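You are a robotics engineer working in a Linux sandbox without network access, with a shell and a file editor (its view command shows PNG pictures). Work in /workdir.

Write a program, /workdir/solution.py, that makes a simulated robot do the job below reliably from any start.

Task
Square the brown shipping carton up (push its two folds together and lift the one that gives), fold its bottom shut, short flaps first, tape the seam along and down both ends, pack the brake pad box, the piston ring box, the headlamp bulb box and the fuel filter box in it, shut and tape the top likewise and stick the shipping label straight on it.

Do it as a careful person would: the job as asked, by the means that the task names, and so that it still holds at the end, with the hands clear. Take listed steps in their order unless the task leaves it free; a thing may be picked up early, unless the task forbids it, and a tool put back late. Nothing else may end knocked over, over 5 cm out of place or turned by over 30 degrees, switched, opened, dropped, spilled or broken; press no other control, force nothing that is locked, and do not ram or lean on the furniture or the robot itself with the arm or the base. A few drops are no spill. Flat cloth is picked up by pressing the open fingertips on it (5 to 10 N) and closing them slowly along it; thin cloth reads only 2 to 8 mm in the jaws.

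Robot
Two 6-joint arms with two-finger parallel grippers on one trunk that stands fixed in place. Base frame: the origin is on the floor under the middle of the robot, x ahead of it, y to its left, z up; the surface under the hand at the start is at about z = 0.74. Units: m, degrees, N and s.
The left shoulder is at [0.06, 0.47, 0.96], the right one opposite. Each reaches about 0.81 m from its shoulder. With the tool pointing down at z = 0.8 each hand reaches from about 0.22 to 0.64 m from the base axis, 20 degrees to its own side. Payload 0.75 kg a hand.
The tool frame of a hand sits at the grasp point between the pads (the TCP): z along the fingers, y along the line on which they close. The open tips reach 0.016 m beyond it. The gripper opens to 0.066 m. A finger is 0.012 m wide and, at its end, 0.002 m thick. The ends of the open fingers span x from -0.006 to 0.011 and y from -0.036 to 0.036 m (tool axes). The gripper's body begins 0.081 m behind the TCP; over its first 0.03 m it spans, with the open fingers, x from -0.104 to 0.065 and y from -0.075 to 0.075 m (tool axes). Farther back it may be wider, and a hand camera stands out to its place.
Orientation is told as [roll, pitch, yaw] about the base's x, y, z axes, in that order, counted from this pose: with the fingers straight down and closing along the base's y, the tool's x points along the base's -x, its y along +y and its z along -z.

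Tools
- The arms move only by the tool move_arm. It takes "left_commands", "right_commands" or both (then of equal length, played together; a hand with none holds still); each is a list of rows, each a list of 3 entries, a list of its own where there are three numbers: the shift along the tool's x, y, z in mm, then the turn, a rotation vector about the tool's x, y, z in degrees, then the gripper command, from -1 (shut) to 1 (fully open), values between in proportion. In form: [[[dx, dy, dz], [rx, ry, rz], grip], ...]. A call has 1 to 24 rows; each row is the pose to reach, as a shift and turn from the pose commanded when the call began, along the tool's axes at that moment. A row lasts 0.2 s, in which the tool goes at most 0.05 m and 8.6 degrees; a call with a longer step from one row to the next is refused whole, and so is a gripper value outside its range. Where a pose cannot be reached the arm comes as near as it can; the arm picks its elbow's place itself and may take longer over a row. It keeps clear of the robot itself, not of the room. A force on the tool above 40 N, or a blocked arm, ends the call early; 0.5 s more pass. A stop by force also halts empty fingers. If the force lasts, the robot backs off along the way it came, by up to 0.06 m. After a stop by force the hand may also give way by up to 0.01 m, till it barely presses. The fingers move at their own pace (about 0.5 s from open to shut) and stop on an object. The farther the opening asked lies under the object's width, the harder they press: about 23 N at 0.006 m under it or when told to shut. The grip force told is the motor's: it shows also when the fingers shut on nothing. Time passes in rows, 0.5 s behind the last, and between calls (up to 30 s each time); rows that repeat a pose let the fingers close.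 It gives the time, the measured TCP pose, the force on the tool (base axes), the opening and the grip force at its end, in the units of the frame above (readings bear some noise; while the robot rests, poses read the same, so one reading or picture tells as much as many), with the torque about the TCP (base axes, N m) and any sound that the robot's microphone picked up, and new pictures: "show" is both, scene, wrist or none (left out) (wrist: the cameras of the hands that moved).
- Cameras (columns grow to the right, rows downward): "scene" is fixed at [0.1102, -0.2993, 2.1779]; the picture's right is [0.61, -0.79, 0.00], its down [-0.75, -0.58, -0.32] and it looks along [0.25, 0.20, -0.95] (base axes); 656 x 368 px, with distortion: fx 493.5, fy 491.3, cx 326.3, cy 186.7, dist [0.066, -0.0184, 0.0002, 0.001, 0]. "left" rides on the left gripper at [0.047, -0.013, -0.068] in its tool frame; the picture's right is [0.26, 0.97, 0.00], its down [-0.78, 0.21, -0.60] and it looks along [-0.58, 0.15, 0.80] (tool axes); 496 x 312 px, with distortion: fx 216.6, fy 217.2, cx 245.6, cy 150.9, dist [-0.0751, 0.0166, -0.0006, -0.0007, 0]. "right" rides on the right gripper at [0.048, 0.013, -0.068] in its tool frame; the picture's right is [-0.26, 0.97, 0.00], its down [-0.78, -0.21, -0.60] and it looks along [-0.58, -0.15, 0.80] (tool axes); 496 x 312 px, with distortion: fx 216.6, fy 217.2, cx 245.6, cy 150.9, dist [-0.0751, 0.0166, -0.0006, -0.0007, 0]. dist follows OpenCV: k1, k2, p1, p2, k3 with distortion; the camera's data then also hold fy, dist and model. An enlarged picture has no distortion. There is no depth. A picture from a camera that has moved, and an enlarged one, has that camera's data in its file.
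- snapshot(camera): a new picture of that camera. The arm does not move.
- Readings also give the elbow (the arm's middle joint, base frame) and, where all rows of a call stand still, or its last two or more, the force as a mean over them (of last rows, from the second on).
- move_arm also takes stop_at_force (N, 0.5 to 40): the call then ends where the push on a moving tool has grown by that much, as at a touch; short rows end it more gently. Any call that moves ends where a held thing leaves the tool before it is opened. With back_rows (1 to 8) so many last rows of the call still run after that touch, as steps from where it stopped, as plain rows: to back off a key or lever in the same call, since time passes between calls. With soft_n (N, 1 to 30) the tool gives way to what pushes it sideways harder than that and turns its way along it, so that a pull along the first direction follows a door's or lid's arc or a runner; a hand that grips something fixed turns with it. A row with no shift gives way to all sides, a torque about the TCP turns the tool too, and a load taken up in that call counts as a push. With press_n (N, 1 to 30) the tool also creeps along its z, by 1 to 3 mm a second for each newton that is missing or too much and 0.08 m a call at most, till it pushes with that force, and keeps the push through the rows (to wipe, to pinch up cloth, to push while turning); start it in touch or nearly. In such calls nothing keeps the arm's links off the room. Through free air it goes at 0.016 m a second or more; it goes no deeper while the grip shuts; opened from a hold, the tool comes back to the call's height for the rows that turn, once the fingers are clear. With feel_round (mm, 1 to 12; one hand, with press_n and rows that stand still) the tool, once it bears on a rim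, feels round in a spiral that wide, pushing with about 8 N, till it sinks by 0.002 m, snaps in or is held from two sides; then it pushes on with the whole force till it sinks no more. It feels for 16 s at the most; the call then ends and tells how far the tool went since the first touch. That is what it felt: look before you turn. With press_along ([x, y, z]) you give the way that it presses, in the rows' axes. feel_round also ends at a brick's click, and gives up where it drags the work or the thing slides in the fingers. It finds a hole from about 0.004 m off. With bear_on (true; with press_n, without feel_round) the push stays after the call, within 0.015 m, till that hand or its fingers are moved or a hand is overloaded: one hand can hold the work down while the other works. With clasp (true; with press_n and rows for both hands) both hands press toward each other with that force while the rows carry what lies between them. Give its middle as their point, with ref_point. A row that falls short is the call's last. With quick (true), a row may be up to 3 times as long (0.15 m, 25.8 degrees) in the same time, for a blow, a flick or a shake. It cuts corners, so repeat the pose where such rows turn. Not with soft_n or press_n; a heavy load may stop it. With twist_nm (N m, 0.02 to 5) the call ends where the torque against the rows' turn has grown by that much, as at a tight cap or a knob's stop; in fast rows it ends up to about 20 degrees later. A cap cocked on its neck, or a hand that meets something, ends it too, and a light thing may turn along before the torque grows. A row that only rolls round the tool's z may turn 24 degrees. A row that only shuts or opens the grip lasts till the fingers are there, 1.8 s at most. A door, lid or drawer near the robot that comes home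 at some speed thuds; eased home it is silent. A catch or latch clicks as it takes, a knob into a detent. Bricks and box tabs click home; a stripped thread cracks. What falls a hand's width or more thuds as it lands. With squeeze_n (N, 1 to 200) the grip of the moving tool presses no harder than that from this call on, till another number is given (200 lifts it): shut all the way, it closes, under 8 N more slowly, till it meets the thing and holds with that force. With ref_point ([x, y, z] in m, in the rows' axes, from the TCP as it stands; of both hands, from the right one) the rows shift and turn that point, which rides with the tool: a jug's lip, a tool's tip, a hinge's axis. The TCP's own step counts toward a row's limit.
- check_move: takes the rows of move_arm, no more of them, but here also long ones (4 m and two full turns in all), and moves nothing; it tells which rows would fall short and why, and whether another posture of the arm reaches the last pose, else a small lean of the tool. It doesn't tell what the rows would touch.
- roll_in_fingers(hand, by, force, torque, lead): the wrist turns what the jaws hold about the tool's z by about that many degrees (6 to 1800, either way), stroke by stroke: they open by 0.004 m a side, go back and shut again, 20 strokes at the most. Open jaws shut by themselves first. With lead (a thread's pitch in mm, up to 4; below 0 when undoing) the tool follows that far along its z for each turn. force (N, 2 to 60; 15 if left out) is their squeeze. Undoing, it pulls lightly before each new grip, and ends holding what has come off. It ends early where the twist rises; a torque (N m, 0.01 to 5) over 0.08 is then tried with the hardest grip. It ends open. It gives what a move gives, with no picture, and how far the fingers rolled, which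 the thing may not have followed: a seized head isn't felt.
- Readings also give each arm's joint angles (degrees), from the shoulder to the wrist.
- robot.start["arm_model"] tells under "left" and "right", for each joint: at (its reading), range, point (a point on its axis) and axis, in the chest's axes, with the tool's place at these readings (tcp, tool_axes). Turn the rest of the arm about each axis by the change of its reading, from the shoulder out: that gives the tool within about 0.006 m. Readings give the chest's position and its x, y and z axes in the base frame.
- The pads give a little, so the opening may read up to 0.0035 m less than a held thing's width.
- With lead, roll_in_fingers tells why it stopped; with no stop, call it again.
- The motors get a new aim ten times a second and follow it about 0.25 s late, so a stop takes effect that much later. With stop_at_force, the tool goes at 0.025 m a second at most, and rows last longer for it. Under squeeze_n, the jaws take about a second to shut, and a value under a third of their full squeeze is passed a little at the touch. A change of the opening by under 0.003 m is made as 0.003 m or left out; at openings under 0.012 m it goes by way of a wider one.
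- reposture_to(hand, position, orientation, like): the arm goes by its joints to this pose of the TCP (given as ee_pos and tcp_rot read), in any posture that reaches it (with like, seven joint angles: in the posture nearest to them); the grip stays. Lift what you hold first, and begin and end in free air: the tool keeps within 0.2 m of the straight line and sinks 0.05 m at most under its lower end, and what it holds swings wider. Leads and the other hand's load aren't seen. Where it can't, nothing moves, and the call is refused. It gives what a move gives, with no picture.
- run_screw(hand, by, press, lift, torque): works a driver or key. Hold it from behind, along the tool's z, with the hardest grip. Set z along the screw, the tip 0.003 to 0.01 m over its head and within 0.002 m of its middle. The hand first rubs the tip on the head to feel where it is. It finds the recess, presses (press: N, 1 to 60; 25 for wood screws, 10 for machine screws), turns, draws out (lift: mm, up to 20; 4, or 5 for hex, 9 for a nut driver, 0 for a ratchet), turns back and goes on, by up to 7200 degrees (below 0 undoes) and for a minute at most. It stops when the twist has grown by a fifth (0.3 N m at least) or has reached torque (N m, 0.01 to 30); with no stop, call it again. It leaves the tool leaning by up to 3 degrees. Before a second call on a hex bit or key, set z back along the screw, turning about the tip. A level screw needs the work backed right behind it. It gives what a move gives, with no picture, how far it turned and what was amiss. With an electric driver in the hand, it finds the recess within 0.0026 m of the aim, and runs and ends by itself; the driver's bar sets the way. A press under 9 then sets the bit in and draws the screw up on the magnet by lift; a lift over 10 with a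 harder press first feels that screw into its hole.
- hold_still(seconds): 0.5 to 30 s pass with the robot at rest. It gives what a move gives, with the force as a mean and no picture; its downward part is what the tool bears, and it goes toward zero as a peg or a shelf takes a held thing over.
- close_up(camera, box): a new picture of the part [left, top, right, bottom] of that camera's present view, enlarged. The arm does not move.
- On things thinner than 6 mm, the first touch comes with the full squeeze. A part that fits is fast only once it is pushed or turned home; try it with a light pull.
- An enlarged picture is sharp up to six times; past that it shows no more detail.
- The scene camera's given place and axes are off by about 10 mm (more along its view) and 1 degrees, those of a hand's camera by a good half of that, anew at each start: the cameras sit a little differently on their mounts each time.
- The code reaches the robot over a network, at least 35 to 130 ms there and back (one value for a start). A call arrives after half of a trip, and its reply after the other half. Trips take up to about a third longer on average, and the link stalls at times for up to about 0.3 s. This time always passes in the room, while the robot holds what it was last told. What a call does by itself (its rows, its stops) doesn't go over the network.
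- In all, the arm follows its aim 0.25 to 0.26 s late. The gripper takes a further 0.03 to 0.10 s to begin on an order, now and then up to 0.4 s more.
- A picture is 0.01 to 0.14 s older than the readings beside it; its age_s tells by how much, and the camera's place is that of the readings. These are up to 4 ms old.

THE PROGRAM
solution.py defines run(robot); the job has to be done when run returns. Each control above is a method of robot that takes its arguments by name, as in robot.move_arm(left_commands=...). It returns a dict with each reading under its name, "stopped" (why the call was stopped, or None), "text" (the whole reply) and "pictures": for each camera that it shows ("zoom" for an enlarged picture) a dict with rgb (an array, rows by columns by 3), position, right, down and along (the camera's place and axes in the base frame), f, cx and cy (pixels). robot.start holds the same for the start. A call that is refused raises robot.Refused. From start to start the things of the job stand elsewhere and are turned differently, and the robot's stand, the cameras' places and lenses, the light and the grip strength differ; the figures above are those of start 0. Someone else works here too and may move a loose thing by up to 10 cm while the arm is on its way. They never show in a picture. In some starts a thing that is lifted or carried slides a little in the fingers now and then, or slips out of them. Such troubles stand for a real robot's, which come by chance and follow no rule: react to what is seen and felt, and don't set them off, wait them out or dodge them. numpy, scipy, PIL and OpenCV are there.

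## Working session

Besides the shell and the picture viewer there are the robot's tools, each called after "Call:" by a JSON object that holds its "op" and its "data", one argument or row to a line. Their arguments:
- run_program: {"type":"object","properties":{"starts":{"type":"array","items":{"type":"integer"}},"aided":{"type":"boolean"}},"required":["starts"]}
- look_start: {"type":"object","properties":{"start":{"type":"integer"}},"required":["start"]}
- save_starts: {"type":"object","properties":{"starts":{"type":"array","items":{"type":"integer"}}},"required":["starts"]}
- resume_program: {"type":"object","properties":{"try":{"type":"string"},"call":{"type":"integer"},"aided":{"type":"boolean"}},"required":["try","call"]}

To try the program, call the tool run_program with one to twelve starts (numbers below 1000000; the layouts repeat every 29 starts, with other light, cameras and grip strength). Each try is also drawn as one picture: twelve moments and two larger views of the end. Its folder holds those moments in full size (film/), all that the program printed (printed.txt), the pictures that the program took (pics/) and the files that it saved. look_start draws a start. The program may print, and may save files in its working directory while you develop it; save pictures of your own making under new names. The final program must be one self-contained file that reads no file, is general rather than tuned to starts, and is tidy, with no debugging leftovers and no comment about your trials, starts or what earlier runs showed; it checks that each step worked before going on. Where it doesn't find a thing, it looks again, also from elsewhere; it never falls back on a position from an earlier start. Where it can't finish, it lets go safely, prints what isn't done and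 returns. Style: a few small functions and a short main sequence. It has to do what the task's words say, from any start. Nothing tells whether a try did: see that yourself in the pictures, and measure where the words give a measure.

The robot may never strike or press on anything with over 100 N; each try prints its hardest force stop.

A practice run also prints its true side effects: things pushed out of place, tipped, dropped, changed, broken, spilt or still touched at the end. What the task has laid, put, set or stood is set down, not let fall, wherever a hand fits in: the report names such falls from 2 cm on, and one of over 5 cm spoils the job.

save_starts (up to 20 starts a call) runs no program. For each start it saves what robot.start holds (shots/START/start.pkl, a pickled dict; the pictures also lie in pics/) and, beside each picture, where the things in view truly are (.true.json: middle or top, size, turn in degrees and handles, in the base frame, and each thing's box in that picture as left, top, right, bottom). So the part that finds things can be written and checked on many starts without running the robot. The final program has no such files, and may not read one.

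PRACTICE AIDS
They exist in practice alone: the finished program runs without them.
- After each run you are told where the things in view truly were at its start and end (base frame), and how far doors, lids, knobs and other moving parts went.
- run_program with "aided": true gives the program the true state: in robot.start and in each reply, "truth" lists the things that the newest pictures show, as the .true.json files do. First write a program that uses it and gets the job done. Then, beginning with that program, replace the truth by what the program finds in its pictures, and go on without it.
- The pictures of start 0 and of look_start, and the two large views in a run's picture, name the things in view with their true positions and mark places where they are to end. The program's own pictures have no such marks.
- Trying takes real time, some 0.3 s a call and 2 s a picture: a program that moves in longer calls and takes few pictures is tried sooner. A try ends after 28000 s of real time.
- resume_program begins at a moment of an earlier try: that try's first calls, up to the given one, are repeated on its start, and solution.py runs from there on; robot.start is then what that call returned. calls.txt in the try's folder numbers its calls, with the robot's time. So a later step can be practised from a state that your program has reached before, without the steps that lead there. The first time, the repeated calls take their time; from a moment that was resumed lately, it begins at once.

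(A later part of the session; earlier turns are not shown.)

```bash
cd /workdir; wc -l src/*.py; cat src/core.py
```

```text
  435 src/core.py
  222 src/dev.py
  865 src/job.py
  339 src/see.py
   73 src/things.py
 1934 total
"""Squares up a shipping carton, tapes its bottom, packs it, tapes its top and labels it.

Lengths are in metres, angles in degrees and poses are 4 x 4 matrices in the base frame.
A hand's pose is that of the point between its fingertips.
"""
import re
from contextlib import suppress
from dataclasses import dataclass, replace
from functools import cached_property
from itertools import cycle, groupby, product

import cv2
import numpy as np
from numpy.linalg import inv, norm
from scipy.ndimage import map_coordinates
from scipy.optimize import least_squares
from scipy.spatial import KDTree
from scipy.spatial.transform import Rotation

X, Y, Z = np.eye(3)
LEFT, RIGHT = 'left', 'right'
SIDE = {LEFT: 1, RIGHT: -1}
SHUT, OPEN = -1.0, 1.0
TABLE = 0.74
DOWN = np.diag([-1.0, 1.0, -1.0])


class Trouble(Exception):
    """A step did not go as it should."""


# ---------------------------------------------------------------- geometry

def vec(*values):
    return np.array(values, float)


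def unit(v):
    return v / norm(v)


def heading(az):
    return np.transpose([np.cos(np.radians(az)), np.sin(np.radians(az)), 0 * az])


def azimuth(v):
    return np.degrees(np.arctan2(v[1], v[0]))


def wrapped(angle, period=360):
    return (angle + period / 2) % period - period / 2


def turn(axis, angle):
    return cv2.Rodrigues(unit(axis) * np.radians(angle))[0]


def turn_vector(rotation):
    return Rotation.from_matrix(rotation).as_rotvec(degrees=True)


def lean(az, tilt, roll=0):
    """Fingers `tilt` off straight down toward `az`; with no roll they close level, camera below."""
    return turn(Z, az) @ turn(Y, -tilt) @ DOWN @ turn(Z, roll)


def pose(point, rotation=np.eye(3)):
    frame = np.eye(4)
    frame[:3, :3], frame[:3, 3] = rotation, point
    return frame


def at(frame, points):
    return np.asarray(points, float) @ frame[:3, :3].T + frame[:3, 3]


def shifted(frame, shift):
    return pose(frame[:3, 3] + shift, frame[:3, :3])


def backed(frame, distance):
    return shifted(frame, -distance * frame[:3, 2])


def turned(frame, pivot, axis, angle):
    return pose(pivot, turn(axis, angle)) @ shifted(frame, -pivot)


def nudge(values):
    """A frame from a shift and a rotation vector."""
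    return pose(values[:3], cv2.Rodrigues(np.radians(values[3:]))[0])


def blend(a, b, share):
    rotation = cv2.Rodrigues(np.radians(turn_vector(a[:3, :3].T @ b[:3, :3])) * share)[0]
    return pose(a[:3, 3] + share * (b[:3, 3] - a[:3, 3]), a[:3, :3] @ rotation)


def apart(a, b):
    return norm(a[:3, 3] - b[:3, 3]), norm(turn_vector(a[:3, :3].T @ b[:3, :3]))


def sweep(first, last, step=10):
    return np.linspace(first, last, int(abs(last - first) / step) + 2)


def box_distance(points, frame, half):
    beyond = np.abs(at(inv(frame), points)) - half
    return norm(np.maximum(beyond, 0), axis=-1) + np.minimum(beyond.max(-1), 0)


# ---------------------------------------------------------------- the arms

SHOULDER = {hand: vec(0.06, 0.47 * side, 0.96) for hand, side in SIDE.items()}
UPPER_ARM, FOREARM, HAND, TIP, REACH = vec(0.06, 0, 0.3), 0.3, 0.216, 0.016, 0.59
LOWEST, HIGHEST = vec(-175, -104, 2, -175, -105, -175), vec(175, 70, 178, 175, 126, 175)
STIFFNESS = vec(80, 210, 210, 25, 80, 8)  # N m per radian
SAG, MOST_GIVE = 0.006, 0.062
HAND_BALLS = np.array([(0, y, z, r) for y, z, r in ((0, -0.16, 0.04), (0, -0.216, 0.04))]
                      + [(0, s * y, z, r) for s in (-1, 1) for y, z, r in
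                         ((0.03, -0.008, 0.008), (0.03, -0.055, 0.02), (0.055, -0.118, 0.028))]
                      + [(-0.08, 0, -0.115, 0.028), (0.04, 0, -0.115, 0.028)])


def joint_frames(hand, joints):
    """Each joint's axis and a point on it, and the hand's pose."""
    roll = -SIDE[hand] * Z
    point, rotation, axes, points = SHOULDER[hand], np.eye(3), [], []
    links = (0 * Z, UPPER_ARM, FOREARM * Z, 0 * Z, 0 * Z, HAND * Z)
    for angle, axis, link in zip(joints, (roll, Y, Y, roll, Y, roll), links):
        axes.append(rotation @ axis)
        points.append(point)
        rotation = rotation @ turn(axis, angle)
        point = point + rotation @ link
    return np.array(axes), np.array(points), pose(point, rotation)


def arm_balls(hand, joints):
    """Centres and radii of balls that fill the arm."""
    _, points, frame = joint_frames(hand, joints)
    links = np.vstack([np.linspace(points[k], points[k + 1], 6) for k in (1, 2)])
    return np.vstack([links, at(frame, HAND_BALLS[:, :3])]), np.r_[[0.045] * len(links), HAND_BALLS[:, 3]]


def postures(hand, frame):
    """Both sets of joint angles that give this pose."""
    side, upper = SIDE[hand], norm(UPPER_ARM)
    wrist = frame[:3, 3] - HAND * frame[:3, 2] - SHOULDER[hand]
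    span = min(norm(wrist), upper + FOREARM - 1e-6)
    rise = np.arctan2(norm(wrist[:2]), wrist[2]) - np.arccos((upper ** 2 + span ** 2 - FOREARM ** 2) / (2 * upper * span))
    bend = np.arccos((span ** 2 - upper ** 2 - FOREARM ** 2) / (2 * upper * FOREARM))
    crank = np.arctan2(UPPER_ARM[0], UPPER_ARM[2])
    arm = vec(-side * azimuth(wrist), np.degrees(rise - crank), np.degrees(bend + crank))
    rest = (turn(Z, azimuth(wrist)) @ turn(Y, arm[1] + arm[2])).T @ frame[:3, :3]
    first, last = -side * azimuth(rest[:, 2]), -side * azimuth(rest[2] * vec(-1, 1, 1))
    pitch = np.degrees(np.arccos(np.clip(rest[2, 2], -1, 1)))
    return np.r_[arm, first, pitch, last], np.r_[arm, wrapped(first + 180), -pitch, wrapped(last + 180)]


def following(hand, frame, joints):
    """The posture for this pose that a smooth move from these joint angles ends in."""
    return joints + min((wrapped(other - joints) for other in postures(hand, frame)), key=norm)


def legs(hand, path, joints):
    """For each leg of a path begun in this posture, the postures that it passes."""
    for frame in path:
        start, passed = joint_frames(hand, joints)[2], []
        for share in np.linspace(0, 1, int(apart(start, frame)[1] / 15) + 2)[1:]:
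            joints = following(hand, blend(start, frame, share), joints)
            passed.append(joints)
        yield passed


def joint_room(hand, path, joints):
    """How far the joints stay from their limits along a path begun in this posture."""
    passed = np.vstack([*legs(hand, path, joints)])
    return min((passed - LOWEST).min(), (HIGHEST - passed).min())


def stretch(hand, frame):
    return norm(backed(frame, HAND)[:3, 3] - SHOULDER[hand])


def seconds_for(hand, a, b, speed, spin, laden):
    """A nearly straight arm has to bend slowly, or the friction of its elbow reads as a blow."""
    spans = stretch(hand, a), stretch(hand, b)
    bending = np.interp(max(spans) + 0.035 * laden, (0.53, 0.57, 0.59, 0.62), (0.25, 0.06, 0.025, 0.015))
    return max(*np.divide(apart(a, b), (speed, spin)), np.ptp(spans) / bending)


def within_reach(hand, frame, tool=(0, 0, 0)):
    """The pose, leant toward the shoulder about the fingertips or a tool as far as the arm's length and swing call for."""
    pivot = at(frame, tool)
    axis, best, least = np.cross(SHOULDER[hand] - pivot, pivot - backed(frame, HAND)[:3, 3]), frame, np.inf
    for angle in range(60):
        leant = turned(frame, pivot, axis, angle)
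        excess = 1000 * max(stretch(hand, leant) - REACH, 0) + max(postures(hand, leant)[0][1] + 4 - HIGHEST[1], 0)
        if excess >= least:
            break
        best, least = leant, excess
    return best


def raised(joints, angle):
    """The posture lifted at the shoulder, but not so far that the wrist comes over it."""
    wrist = turn(Y, joints[1]) @ (UPPER_ARM + turn(Y, joints[2]) @ Z * FOREARM)
    return joints - vec(0, np.clip(np.degrees(np.arctan2(wrist[0], wrist[2])) - 25, 0, angle), 0, 0, 0, 0)


def between(route):
    """Postures a few degrees apart along a way through these."""
    return route[:1] + [joints for a, b in zip(route, route[1:])
                        for joints in np.linspace(a, b, int(np.ceil(np.abs(b - a).max() / 6)) + 1)[1:]]


def opened(width):
    """The gripper command for this opening."""
    return min(OPEN, width / 0.033 - 1)


class Arms:
    """Moves the hands along paths of poses and keeps track of what they were told."""

    def __init__(self, robot):
        self.robot, self.reading, self.heard, self.row = robot, robot.start, '', 0
        self.grips = {hand: OPEN for hand in SIDE}
        self.offsets = {hand: np.zeros(6) for hand in SIDE}  # by how much the joints truly lie beyond their readings
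        self.aim = {hand: self.read_pose(hand) for hand in SIDE}  # the last command, as the readings would give it
        self.lag = {hand: SAG * Z for hand in SIDE}
        self.tool = {hand: 0 * Z for hand in SIDE}  # the point of each hand that is steered and that pushes
        self.obstacles, self.adrift = {}, set()

    def read_pose(self, hand):
        rotation = Rotation.from_euler('xyz', self.reading[hand + '_tcp_rot'], degrees=True).as_matrix()
        return backed(pose(self.reading[hand + '_ee_pos'], rotation @ DOWN), -TIP)

    def joints(self, hand):
        return np.delete(self.reading[hand + '_joint angles'], 2) + self.offsets[hand]

    def pose(self, hand):
        return joint_frames(hand, self.joints(hand))[2]

    def aimed_joints(self, hand):
        return following(hand, self.aim[hand], self.joints(hand)) + self.offsets[hand]

    def opening(self, hand):
        return self.reading[hand + '_finger_gap']

    def goal(self, hand):
        return shifted(joint_frames(hand, self.aimed_joints(hand))[2], -self.lag[hand])

    def error(self, hand, goal):
        return at(goal, self.tool[hand]) - at(self.pose(hand), self.tool[hand])

    def holds(self, hand):
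        return self.grips[hand] == SHUT and self.opening(hand) > 0.0015

    def call(self, name, aims, **arguments):
        try:
            self.reading = getattr(self.robot, name)(**arguments)
        except self.robot.Refused as refusal:
            raise Trouble(str(refusal)) from None
        self.heard += ' '.join(line for line in self.reading['text'].splitlines() if line.startswith('heard'))
        self.aim.update({hand: self.read_pose(hand) for hand in aims} if self.reading['stopped'] else aims)
        if self.reading['stopped']:
            self.adrift.update(aims)
            raise Trouble(self.reading['stopped'])

    def anchor(self, hands):
        """Rows are relative, so after a stop or a pose out of reach their origin is set anew."""
        for hand in hands:
            if hand in self.adrift or apart(self.aim[hand], self.read_pose(hand))[0] > 0.04:
                self.reposture(hand, self.aimed_joints(hand))

    def play(self, rows, **options):
        """Sends one pose for each row and hand."""
        for self.row in range(0, len(next(iter(rows.values()))), 24):
            commands, parts = {}, {hand: frames[self.row:self.row + 24] for hand, frames in rows.items()}
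            for hand, frames in parts.items():
                steps = [inv(backed(self.aim[hand], TIP)) @ backed(frame, TIP) for frame in frames]
                commands[hand + '_commands'] = [
                    [(1000 * step[:3, 3]).tolist(), turn_vector(step[:3, :3]).tolist(), self.grips[hand]] for step in steps]
            self.call('move_arm', {hand: frames[-1] for hand, frames in parts.items()}, **commands, **options)

    def follow(self, paths, speed, spin, slowness=1, **options):
        """Friction can pass for a blow, and a flap between open fingers for a held thing, so a stopped path is taken up again, slowly."""
        rows = {hand: [self.aim[hand]] for hand in paths}
        for step in zip(*paths.values()):
            ends = {hand: (rows[hand][-1], frame) for hand, frame in zip(paths, step)}
            seconds = slowness * max(seconds_for(hand, *leg, speed, spin, self.tool[hand].any()) for hand, leg in ends.items())
            count = max(1, int(np.ceil(seconds / 0.2)))
            for hand, leg in ends.items():
                rows[hand] += [blend(*leg, (row + 1) / count) for row in range(count)]
        try:
            self.play({hand: frames[1:] for hand, frames in rows.items()}, **options)
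        except Trouble as trouble:
            stop = re.search(r'row (\d+).*(force|held thing)', str(trouble))
            if options or not stop or (slowness > 1 if stop[2] == 'force' else SHUT in map(self.grips.get, paths)):
                raise
            self.follow({hand: frames[self.row + int(stop[1]):] for hand, frames in rows.items()}, speed, spin, 3)

    def move(self, paths, speed=0.15, spin=35, **options):
        """Follows a pose or a list of poses for each hand named; two lists go in step."""
        aims = {}
        for hand, path in paths.items():
            path = [within_reach(hand, shifted(frame, self.lag[hand]), self.tool[hand]) for frame in np.reshape(path, (-1, 4, 4))]
            aims[hand] = [joint_frames(hand, passed[-1] - self.offsets[hand])[2] for passed in legs(hand, path, self.joints(hand))]
        self.follow(aims, speed, spin, **options)

    def relax(self, hands=SIDE):
        self.lag.update({hand: SAG * Z for hand in hands})

    def shift(self, shifts, speed=0.15):
        """Moves from where the hands are, whatever they were pressing toward."""
        self.relax(shifts)
        self.move({hand: [self.pose(hand), shifted(self.pose(hand), shift)] for hand, shift in shifts.items()}, speed)

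    def reach(self, paths, speed=0.12, tolerance=0.002):
        """Moves through free air and then makes up for the sag and friction of the joints."""
        self.move(paths, speed)
        goals = {hand: self.goal(hand) for hand in paths}
        self.anchor(paths)
        for _ in range(3):
            errors = {hand: self.error(hand, goal) for hand, goal in goals.items()}
            errors = {hand: error for hand, error in errors.items() if norm(error) > tolerance}
            if not errors:
                break
            for hand, error in errors.items():
                self.lag[hand] = np.clip(self.lag[hand] + 0.8 * error, (-0.015, -0.015, -0.001), (0.015, 0.015, 0.025))
            self.move({hand: goals[hand] for hand in errors})

    def approach(self, paths):
        """Goes the last way to a thing slowly, and stops if it is met too soon."""
        self.move(paths, 0.04, stop_at_force=20)

    def track(self, frames, pushes=None, firm=True):
        """Moves on under load and makes up in the next move for what the hands fell short by, except into something firm."""
        pushes = pushes or {hand: 0 * Z for hand in frames}
        self.move({hand: self.pushing(hand, frame, pushes[hand]) for hand, frame in frames.items()}, 0.08, 25)
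        for hand, frame in frames.items():
            error, way = self.error(hand, frame), firm * pushes[hand] / (norm(pushes[hand]) + 1e-9)
            self.lag[hand] = np.clip(self.lag[hand] + 0.6 * (error - error @ way * way), -0.035, 0.035)

    def touch(self, frames):
        """Sets fingertips down on what lies at these poses and gives the heights at which they came to rest."""
        for hand in frames:
            self.lag[hand][2] = SAG
        self.move({hand: self.pushing(hand, frame, -7 * Z) for hand, frame in frames.items()}, 0.03)
        return {hand: self.pose(hand)[2, 3] for hand in frames}

    def wait(self, seconds):
        self.play({hand: [self.aim[hand]] * round(seconds / 0.2) for hand in SIDE})

    def set_down(self, hands):
        """Lowers what these hands hold until it bears on something, and lets go."""
        if hands:
            with suppress(Trouble):
                self.move({hand: pose((*self.pose(hand)[:2, 3], TABLE + 0.015), self.pose(hand)[:3, :3]) for hand in hands},
                          0.04, stop_at_force=14)
            with suppress(Trouble):
                self.grip({hand: opened(self.opening(hand) + 0.016) for hand in hands})

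    def draw_back(self, hand):
        self.relax([hand])
        frame = self.pose(hand)
        rise = np.clip(TABLE + 0.33 - frame[2, 3], 0, 0.12)
        eased = shifted(frame, 0.05 * rise * Z)
        with suppress(Trouble):
            self.move({hand: [eased, backed(eased, rise / 2), shifted(backed(eased, rise / 2), rise * Z)]}, 0.08)

    def withdraw(self, hands=SIDE):
        """Frees the hands from whatever they were at."""
        self.set_down([hand for hand in hands if self.holds(hand)])
        for hand in hands:
            self.tool[hand] = 0 * Z
            self.draw_back(hand)

    def pushing(self, hand, frame, force):
        """The pose to aim for so that the soft joints push with this force at `frame`."""
        frame = within_reach(hand, frame, self.tool[hand])
        axes, points, _ = joint_frames(hand, following(hand, frame, self.joints(hand)))
        levers = np.cross(axes, frame[:3, 3] - points)
        give = np.cross(axes, at(frame, self.tool[hand]) - points) @ force / STIFFNESS
        give *= min(1, MOST_GIVE / (norm(give @ levers) + 1e-9))
        return pose(frame[:3, 3] + give @ levers, cv2.Rodrigues(give @ axes)[0] @ frame[:3, :3])

    def grip(self, grips, rows=3, **options):
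        self.grips.update({hand: float(grip) for hand, grip in grips.items()})
        self.play({hand: [self.aim[hand]] * rows for hand in grips}, **options)

    def clearance(self, hand, route):
        """The least room between the arm and its surroundings on a way through these postures."""
        centres, radii = (np.concatenate(part) for part in zip(*(arm_balls(hand, joints) for joints in between(route))))
        other = LEFT if hand == RIGHT else RIGHT
        others, other_radii = arm_balls(other, self.joints(other))
        room = [box_distance(centres, *box) for box in self.obstacles.values()]
        room.append((norm(centres[:, None] - others, axis=-1) - other_radii).min(1))
        return (np.min(room, axis=0) - radii).min()

    def reposture(self, hand, joints):
        joints = joints - self.offsets[hand]
        frame = joint_frames(hand, joints)[2]
        angles = Rotation.from_matrix(frame[:3, :3] @ DOWN).as_euler('xyz', degrees=True)
        self.call('reposture_to', {hand: frame}, hand=hand, position=backed(frame, TIP)[:3, 3].tolist(),
                  orientation=angles.tolist(), like=np.insert(joints, 2, 0).tolist())
        self.adrift.discard(hand)

    def swing(self, hand, goal):
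        """Goes by the joints to a posture, lifting the arm over what lies between."""
        start = self.joints(hand)
        if np.allclose(start, goal):
            return
        enough = min(0.04, self.clearance(hand, [start]), self.clearance(hand, [goal])) - 0.004
        best, room = None, -np.inf
        for up, down in sorted(product((0, 12, 25, 40, 60), repeat=2), key=sum):
            route = [start, raised(start, up), raised(goal, down), goal]
            if room < enough and (found := self.clearance(hand, route)) > room:
                best, room = route, found
        self.relax([hand])
        # Rows cannot steer the wrist where it is straight, so that part is left to the joints.
        for straight, part in groupby(between(best)[1:], key=lambda joints: abs(joints[4]) < 15):
            part = list(part)
            if straight:
                for joints in part[::-6][::-1]:
                    self.reposture(hand, joints)
            else:
                self.move({hand: [joint_frames(hand, joints)[2] for joints in part]}, 0.24, 42)
        self.anchor([hand])

    def travel(self, hand, *path):
        """Goes to the start of a path, in the posture from which all of it can be followed."""
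        path = [within_reach(hand, frame) for frame in path]
        self.swing(hand, max(postures(hand, path[0]), key=lambda joints: min(joint_room(hand, path, joints), 12)
                             - 0.01 * norm(joints - self.joints(hand))))
```

```bash
cd /workdir; cat src/things.py; sed -n 1,330p src/job.py
```

```text
# ---------------------------------------------------------------- the things

NEAR, FAR, RIGHT_FLAP, LEFT_FLAP = range(4)
SHORT_FLAPS, LONG_FLAPS = {LEFT: FAR, RIGHT: NEAR}, {LEFT: LEFT_FLAP, RIGHT: RIGHT_FLAP}
FLAP, FACE, FLOOR = 0.086, 0.053, -0.045
SPRUNG = (90, 90, 53, 53)  # where the flaps come to rest once they have been shut
FLAT = 2  # the angle between the walls of the carton as it comes
BOARD, SPARES_BOARD = TABLE + 0.009, vec(0.34, 0.21)
BRAKE, RING, BULB, FILTER = 'brake pad box', 'piston ring box', 'headlamp bulb box', 'fuel filter box'
GOODS = {BRAKE: vec(0.085, 0.052, 0.03), RING: vec(0.075, 0.055, 0.022),
         BULB: vec(0.078, 0.04, 0.04), FILTER: vec(0.088, 0.038, 0.038)}
LABEL, FEEDER, GUN_LEVEL = vec(0.114, 0.076), TABLE + 0.084, TABLE + 0.038
# The gun's frame lies in its roller, with x from the handle to the roller and z up when it lies on its side.
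GUN_HANDLE = vec(-0.234, 0.035, 0)
GUN_GRIP = pose(vec(-0.184, 0.035, -0.018), lean(0, 10, 180))
GUN_HELD = pose(vec(-0.188, 0.035, -0.014), lean(0, 45.5, 180))  # lifted, it swings until the handle rests on the hand


@dataclass(frozen=True)
class Carton:
    """The carton, with the end that is worked on up or, when it lies, toward the robot."""
    x: float
    y: float
    az: float
    shear: float = 90
    lying: bool = False
    based: bool = False  # whether the other end is shut
    flaps: tuple = (0, 0, 0, 0)
    taped: bool = False

    @property
    def level(self):
        """The frame in its middle with x along the seam and z up."""
        height = 0.004 + 0.085 * np.sin(np.radians(self.shear)) if self.lying else FACE if self.based else 0.137
        return pose(vec(self.x, self.y, TABLE + height), turn(Z, self.az))

    @property
    def frame(self):
        """The frame in its middle with x along the seam and z toward the end that is worked on."""
        return self.level @ pose(0 * Z, turn(X, -90 * self.lying))

    @property
    def shut(self):
        return min(self.flaps[2:]) > 78

    @property
    def half_length(self):
        return 0.124 + 0.085 * abs(np.cos(np.radians(self.shear)))

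    def point(self, along, across, up):
        return at(self.level, (along, across, up))

    def hinge(self, flap):
        """The frame in the middle of a flap's hinge, with x out of the carton and y along the hinge."""
        side = 1 if flap in (FAR, LEFT_FLAP) else -1
        if flap in (NEAR, FAR):
            middle, out = vec(0.12 * side, 0, 0.047), self.shear - 90 * side
        else:
            middle, out = 0.085 * side * heading(self.shear) + 0.051 * Z, 90 * side
        return self.frame @ pose(middle + 0.002 * heading(out), turn(Z, out))

    def on_flap(self, flap, angle, radius, off=0.0):
        """A point this far from a flap's hinge and `off` its outer face, were it folded by this angle."""
        return at(self.hinge(flap), turn(Y, -angle) @ vec(off, 0, radius))

    def bounds(self):
        skew, spread = np.radians(self.shear), FLAP * np.sin(np.radians(max(0, -min(self.flaps))))
        top = FACE + (0 if min(self.flaps) > 85 else FLAP)
        bottom = FACE + (0 if self.based else FLAP)
        return (backed(self.frame, (bottom - top) / 2),
                vec(self.half_length, 0.004 + 0.085 * np.sin(skew) + spread, (top + bottom) / 2))


# ---------------------------------------------------------------- the job

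# For each look at the flat carton: the hand's heading off the arm's, its tilt and roll, and its distance.
VIEWPOINTS = ((60, 55, -160, 0.2), (0, 20, -60, 0.2), (-60, 40, -60, 0.22), (30, 40, 60, 0.22),
              (-30, 40, 0, 0.26), (60, 55, 160, 0.2), (-30, 55, 120, 0.2))


def viewpoint(target, rotation, distance):
    """The pose in which a hand's camera sees a point clear of the open fingers."""
    return pose(target - rotation @ vec(-0.4 * distance, 0, distance), rotation)


def first_found(what, least, fits):
    """The first of these fits that shows well enough; later ones, and the looks that they need, are not made."""
    for found, merit in fits:
        if merit > least:
            return found
    raise Trouble(f'the {what} was not found')


class Job:
    """The robot and what is known of its things."""

    def __init__(self, robot):
        self.arms = Arms(robot)
        self.sight = Sight(robot, self.arms)
        self.carton = self.place = self.gun = self.gun_home = self.board = None
        self.goods, self.bare = {}, []
        self.arms.obstacles = {'table and boards': (pose(vec(0, 0, TABLE)), vec(2, 2, 0.07)),
                               'stand': (pose(vec(-0.1, 0, TABLE)), vec(0.27, 0.6, 0.1)),
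                               'back of the table': (pose(vec(0.9, 0, TABLE)), vec(0.2, 1, 0.25))}

    def clear_view(self, frame, half, hands=SIDE):
        """Swings arms aside until they hide nothing of this box from the scene camera."""
        points = at(frame, half * list(product(*(np.linspace(-1, 1, int(size / 0.03) + 2) for size in half))))
        for hand in hands:
            now = self.arms.joints(hand)
            bends = [raised(now, up)[1:3] for up in (0, 15, 35)] + [(12, 77)]
            choices = [vec(swing, *bend, *now[3:]) for swing in np.arange(now[0], -110, -12) for bend in bends]
            choices = [now] + [joints for joints in choices if self.arms.clearance(hand, [joints]) > 0.04]
            self.arms.swing(hand, min(choices, key=lambda joints: self.sight.hidden(points, *arm_balls(hand, joints)).sum()))

    def peer(self, hand, target, rotation, distance):
        self.arms.grip({hand: OPEN}, 1)
        self.arms.travel(hand, viewpoint(target, rotation, distance))
        return self.sight.wrist(hand)

    def views(self, frame, half, hands=SIDE):
        """Views of a box: from the scene camera, and then from several sides with the nearest of the hands that are free."""
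        self.clear_view(frame, half, hands)
        middle = frame[:3, 3]
        yield self.sight.scene(middle, 0.12 + 0.9 * half.max())
        for hand in sorted(hands, key=lambda hand: SIDE[hand] * (0.1 - middle[1]))[:1]:
            for az in (-20, 25):
                yield self.peer(hand, middle, lean(azimuth(middle - SHOULDER[hand]) + az, 10), 0.26)

    def expect(self, **changes):
        self.carton = replace(self.carton, **changes)
        self.arms.obstacles['carton'] = self.carton.bounds()

    def look(self, *others, loose=(), hands=SIDE):
        """Measures the carton anew; it stands as expected or in one of these other ways."""
        frame, half = self.carton.bounds()
        self.expect(**vars(first_found('carton', 6, (max((view.carton(guess, loose) for guess in (self.carton, *others)), key=second)
                                                     for view in self.views(frame, half + 0.01, hands)))))
        return self.carton

    def confirm(self):
        """With the hands about to take hold, checks that nobody has moved the carton."""
        view = self.sight.scene(self.carton.point(0, 0, 0), 0.3)
        carton, merit = view.carton(self.carton)
        if apart(carton.level, self.carton.level)[0] > 0.012 and merit > 5 + view.support(carton_faces(self.carton, view.eye)):
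            self.expect(**vars(carton))
            raise Trouble('the carton was moved')

    def attempt(self, action, what, tries=3, hands=SIDE):
        """Repeats an action until it goes without trouble."""
        for _ in range(tries):
            try:
                return action()
            except Trouble as trouble:
                print(f'Trouble in trying to {what}: {trouble}')
                self.arms.withdraw(hands)
        raise Trouble(f'could not {what}')

    def until(self, done, action, what, tries=3):
        """Repeats an action until its check passes."""
        for _ in range(tries):
            if done():
                return
            with suppress(Trouble):
                self.attempt(action, what, 1)
        if not done():
            raise Trouble(f'could not {what}')


def work_place(gun, distance):
    """A place on the table beside the tape board that both arms reach, side on to the left shoulder."""
    handle = at(gun, GUN_HANDLE)
    places = [vec(x, y, 0.96) for x in np.arange(max(0.345, handle[0] - 0.022), 0.5, 0.005)
              for y in handle[1] - np.arange(0.235, 0.4, 0.005)]
    best = min(places, key=lambda place: 3 * abs(norm(place - SHOULDER[LEFT]) - distance) + abs(place[0] - 0.38)
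               + 5 * max(norm(place - SHOULDER[RIGHT]) - 0.635, 0))
    return dict(x=best[0], y=best[1], az=azimuth(best - SHOULDER[LEFT]) + 99)


def is_easy(arms, hand, frame):
    joints = postures(hand, frame)[0]
    return (0.25 < stretch(hand, frame) < REACH and joint_room(hand, [frame], joints) > 6
            and abs(joints[4]) > 20 and arms.clearance(hand, [joints]) > 0.035)


def calibrate(job):
    """Looks at the flat carton from many sides with both hands, since the joints lie degrees off their readings."""
    arms, carton, shots = job.arms, job.look(), []
    for hand, side in SIDE.items():
        target = carton.point(0.06 * side, 0, 0)
        for az, tilt, roll, distance in VIEWPOINTS:
            frame = viewpoint(target, lean(azimuth(target - SHOULDER[hand]) + side * az, tilt, side * roll), distance)
            if is_easy(arms, hand, frame):
                arms.swing(hand, postures(hand, frame)[0])
                view = job.sight.wrist(hand)
                shots.append((hand, arms.joints(hand), view))
        if norm(job.look().point(0.2, 0, 0) - carton.point(0.2, 0, 0)) > 0.008:
            raise Trouble('the carton was moved')
    job.expect(**vars(job.sight.calibrate(carton, shots + [(SCENE, None, job.sight.scene(carton.point(0, 0, 0), 0.33))])))


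def find_gun(job, hands=SIDE):
    guess, reach = (vec(0.62, 0.26, 0), (0.14, 0.17)) if job.gun is None else (place_of(job.gun), (0.12, 0.12))
    views = job.views(pose(vec(*guess[:2], TABLE) + (-0.15, 0.04, 0)), vec(0.08, 0, 0.03) + (*reach, 0), hands)
    job.gun = first_found('tape gun', 9, (view.gun(guess, reach) for view in views))


def survey(job):
    job.carton = first_found('carton', 9, (max((view.carton(Carton(0.43, y, 95, FLAT, True)) for y in (-0.08, 0.08)), key=second)
                                           for view in job.views(pose(vec(0.43, 0, TABLE)), vec(0.2, 0.33, 0.02))))
    job.attempt(lambda: calibrate(job), 'calibrate the arms')
    find_gun(job)
    board = first_found('spares board', 9, (view.find(lambda frame: sheet(frame, SPARES_BOARD), BOARD, vec(0.48, -0.38, 0), (0.16, 0.18), range(0, 180, 8))
                                            for view in job.views(pose(vec(0.48, -0.38, TABLE)), vec(0.2, 0.24, 0.02))))
    job.gun_home, job.place, job.board = job.gun, work_place(job.gun, 0.52), (board, vec(*SPARES_BOARD / 2, 0.05))


def to_gun(job, points):
    return GUN_HANDLE[1] - at(inv(job.gun), points)[..., 1]


class Squeeze:
    """Where the hands go as the lying carton opens, with its left fold drawn away from the tape gun and toward the right arm."""

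    def __init__(self, job):
        self.arms, self.carton = job.arms, job.carton
        self.along = heading(self.carton.az)
        self.pitch = turn(self.along, -12)  # hands in line with the forearms give way less
        self.first = vec(self.carton.x, self.carton.y, TABLE) + self.along * self.carton.half_length
        self.first_room = to_gun(job, self.first)
        self.last_room = max(self.first_room, 0.22, to_gun(job, vec(0.42, 0.09, 0)))

    def room(self, shear):
        gained = 0.2 * (np.cos(np.radians(max(self.carton.shear, 32))) - np.cos(np.radians(shear)))
        return np.clip(self.first_room + gained, self.first_room, self.last_room)

    def wall(self, shear):
        return Z * np.sin(np.radians(shear)) - self.along * np.cos(np.radians(shear))

    def left_fold(self, shear):
        return self.first - self.along * (self.room(shear) - self.first_room)

    def push(self, shear):
        """The force on the right fold: toward the left fold at first, then down the wall so that nothing slides."""
        squeeze = np.interp(shear, (20, 34, 45, 60, 72, 84), (18, 14.5, 11, 8, 6, 0))
        bearing = np.interp(shear, (70, 84, 105, 135), (0, 14, 12, 5))
        return (squeeze * unit(0.24 * self.along - 0.17 * self.wall(shear))
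                + min(bearing, 4) * self.wall(shear + 90) - bearing * self.wall(shear))

    def left(self, shear, share=1.0):
        """The left fingertips as a stop: leaning on the table, their front edge is level with the crease."""
        tilt = np.interp(self.room(shear), (0.115, 0.145, 0.17, 0.21), (12, 20, 20, 36))
        risen = np.interp(shear, (20, 40), (0, 1))
        frame = pose(self.left_fold(shear) + 0.003 * self.along + 0.005 * risen * Z, self.pitch @ lean(self.carton.az + 180, tilt))
        return self.arms.pushing(LEFT, frame, -share * self.push(min(shear, 70)) * (1, 1, 0) - 7 * (share > 0) * (1 - risen) * Z)

    def right(self, shear, share=1.0):
        """The flank of the right fingers on the other fold, rolling over it as it rises."""
        fold = self.left_fold(shear) - 0.244 * self.along + 0.17 * self.wall(shear) + 0.008 * Z
        frame = pose(fold, self.pitch @ lean(self.carton.az, np.interp(shear, (30, 80), (14, -35)), 90))
        return self.arms.pushing(RIGHT, frame @ pose((0, -0.005, 0.013)), share * self.push(shear))

    def both(self, shear, share=1.0):
        return {LEFT: self.left(shear, share), RIGHT: self.right(shear, share)}

    def parted(self, shear, gap):
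        return {hand: shifted(frame, gap * SIDE[hand] * self.along) for hand, frame in self.both(shear, 0).items()}


def drag(job, shift):
    """Slides the flat carton with the left fingertips."""
    arms, frame = job.arms, pose(job.carton.point(0, 0, 0.007) + 0.02 * unit(shift), lean(job.carton.az + 180, 12))
    arms.grip({LEFT: SHUT}, 1)
    arms.travel(LEFT, shifted(frame, 0.04 * Z))
    arms.touch({LEFT: frame})
    arms.move({LEFT: arms.pushing(LEFT, shifted(frame, shift), 4 * unit(shift) - 7 * Z)}, 0.04)
    arms.move({LEFT: [shifted(frame, shift + height * Z) for height in (0.005, 0.05)]})


def best_shift(job):
    """How the flat carton should slide to be in easy reach, with room for a fingertip between each fold and the board beside it."""
    def merit(shift):
        left, right = (job.carton.point(0, 0, 0) + shift + folds * (side, side, 0) for side in (1, -1))
        left, right = to_gun(job, left) - 0.08, box_distance(right, *job.board)
        room = min(left[4] - 0.018, right[4] - 0.015, left.min() + 0.005, right.min() + 0.005, 0.014)
        return room + 0.15 * min(left[4], 0.066) - 0.06 * norm(shift) - 0.15 * max(abs(job.carton.x + shift[0] - 0.41), 0.025)

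    folds = np.array([(job.carton.half_length, across, 0) for across in np.linspace(-0.14, 0.14, 9)]) @ turn(Z, -job.carton.az)
    return max(np.array(list(product(np.arange(-0.08, 0.06, 0.01), np.arange(-0.06, 0.06, 0.002), [0]))), key=merit)


def squeeze_open(job, gap, rise):
    """Pushes the two folds together, lifts the right one and takes it well past square, since card springs back."""
    arms, squeeze, start = job.arms, Squeeze(job), job.carton.shear
    along, parted = squeeze.along, squeeze.parted(start, gap)

    def push_to(shears, share=1.0):
        """Gives the distance between the hands afterwards."""
        arms.move(together([squeeze.both(shear, share) for shear in shears]), 0.045, 20)
        span = apart(arms.pose(LEFT), arms.pose(RIGHT))[0]
        if span < norm(0.24 * along - 0.17 * squeeze.wall(shears[-1])) - 0.02:
            raise Trouble('a fingertip slipped off its fold')
        return span

    arms.grip({LEFT: SHUT, RIGHT: SHUT}, 1)
    for hand, frame in parted.items():
        arms.travel(hand, shifted(frame, 0.09 * Z), frame, *(squeeze.both(shear)[hand] for shear in sweep(start, 86)))
    arms.reach(lifted(parted, 0.02))
    job.confirm()
    if start < 5:
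        heights = arms.touch(parted)
        hand = max(heights, key=heights.get)
        if heights[hand] > TABLE + 0.008:
            arms.shift({LEFT: 0.07 * Z, RIGHT: 0.07 * Z})
            drag(job, -0.01 * SIDE[hand] * along)
            raise Trouble('no room for a finger beside a fold')
        arms.lag[RIGHT] += rise * Z
    else:
        arms.reach({RIGHT: parted[RIGHT]})
        arms.touch({LEFT: parted[LEFT]})
    push_to([start], 0.45)
    if start < 20:
        try:
            flat = push_to([start + 7], 0.55)
            push_to([start + 9])
            if flat - push_to([start + 18, start + 32]) < 0.007:
                raise Trouble('the folds did not give')
        except Trouble:
            arms.move(together([squeeze.both(start + 6, 0.45), lifted(parted, 0.008)]), 0.06)
            raise
        start += 38
    push_to(sweep(min(start, 80), 86, 6))
    away = squeeze.left(86, 0)
    arms.move({LEFT: [shifted(away, 0.03 * along + 0.03 * Z), shifted(away, 0.16 * along + 0.17 * Z)]})
    arms.move({RIGHT: [squeeze.right(shear) for shear in sweep(94, 141)]}, 0.05)
    arms.wait(4.5)
    arms.move({RIGHT: [shifted(squeeze.right(135, 0), height * Z) for height in (0.02, 0.12)]}, 0.05)
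    middle = squeeze.left_fold(90) - 0.124 * along
    job.expect(x=middle[0], y=middle[1], shear=90)


def is_square(job):
    """The scene camera tells the skew of a lying carton badly, so the right hand's looks into its open end."""
    carton = job.look(*(replace(job.carton, shear=shear) for shear in {FLAT, 25, 57, 90} - {job.carton.shear}))
    if carton.shear > 12:
        job.expect(**vars(job.peer(RIGHT, carton.point(0, 0, 0), lean(carton.az - 55, 25), 0.26).carton(carton)[0]))
    return abs(job.carton.shear - 90) < 12


def square_up(job):
    gaps, rises = cycle((0.008, 0.008, 0.012, 0.012)), cycle((0, 0.005, 0.009))
    job.look()
    if norm(shift := best_shift(job)) > 0.006:
        job.attempt(lambda: drag(job, shift), 'slide the carton')
    job.until(lambda: is_square(job), lambda: squeeze_open(job, next(gaps), next(rises)), 'square the carton up', tries=10)


def turn_up(job):
    """Pinches a short flap of the lying carton and stands it at the work place, that end up."""
    arms, carton = job.arms, job.carton
    goal = replace(carton, lying=False, **job.place)
    sagged = replace(goal, shear=90 if goal.based else 78).hinge(NEAR) @ inv(goal.hinge(NEAR))  # its weight skews an open tube
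    goal = sagged @ goal.frame
    pinch = pose(carton.on_flap(NEAR, carton.flaps[NEAR], FLAP - 0.03))
    pinch = inv(carton.frame) @ pose(pinch[:3, 3] + 0.02 * Z, lean(carton.az - 90, 45))
    lifted, above = shifted(carton.frame, 0.06 * Z), shifted(goal, 0.04 * Z)
    way = [shifted(blend(lifted, above, share), 0.045 * np.sin(np.pi * share) * Z) @ pinch for share in np.linspace(0, 1, 9)]
    arms.grip({RIGHT: 0.4}, 1)
    arms.travel(RIGHT, backed(carton.frame @ pinch, 0.08), *way)
    arms.reach({RIGHT: backed(carton.frame @ pinch, 0.055)})
    job.confirm()
    arms.reach({RIGHT: carton.frame @ pinch}, 0.08)
    arms.grip({RIGHT: SHUT})
    arms.move({RIGHT: way}, 0.2, 42)
    arms.move({RIGHT: shifted(goal @ pinch, 0.003 * Z)}, 0.04)
    arms.grip({RIGHT: 0.2})
    arms.move({RIGHT: backed(arms.goal(RIGHT), 0.08)})
    job.expect(lying=False, **job.place)


def stand_up(job):
    before = job.carton
    job.until(lambda: not job.look(before).lying, lambda: turn_up(job), 'stand the carton up')


def together(steps):
    return {hand: [step[hand] for step in steps] for hand in SIDE}


def lifted(frames, height):
    return {hand: shifted(frame, height * Z) for hand, frame in frames.items()}


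def come_down(job, steps, grip, lift=0.07):
    """Lowers both hands to the first of these pairs of poses, in postures that suit them all."""
    arms = job.arms
    arms.grip({LEFT: grip, RIGHT: grip}, 1)
    for hand, path in together(steps).items():
        arms.travel(hand, shifted(path[0], lift * Z), *path)
    arms.reach(lifted(steps[0], lift / 2 + 0.01))
    job.confirm()
```

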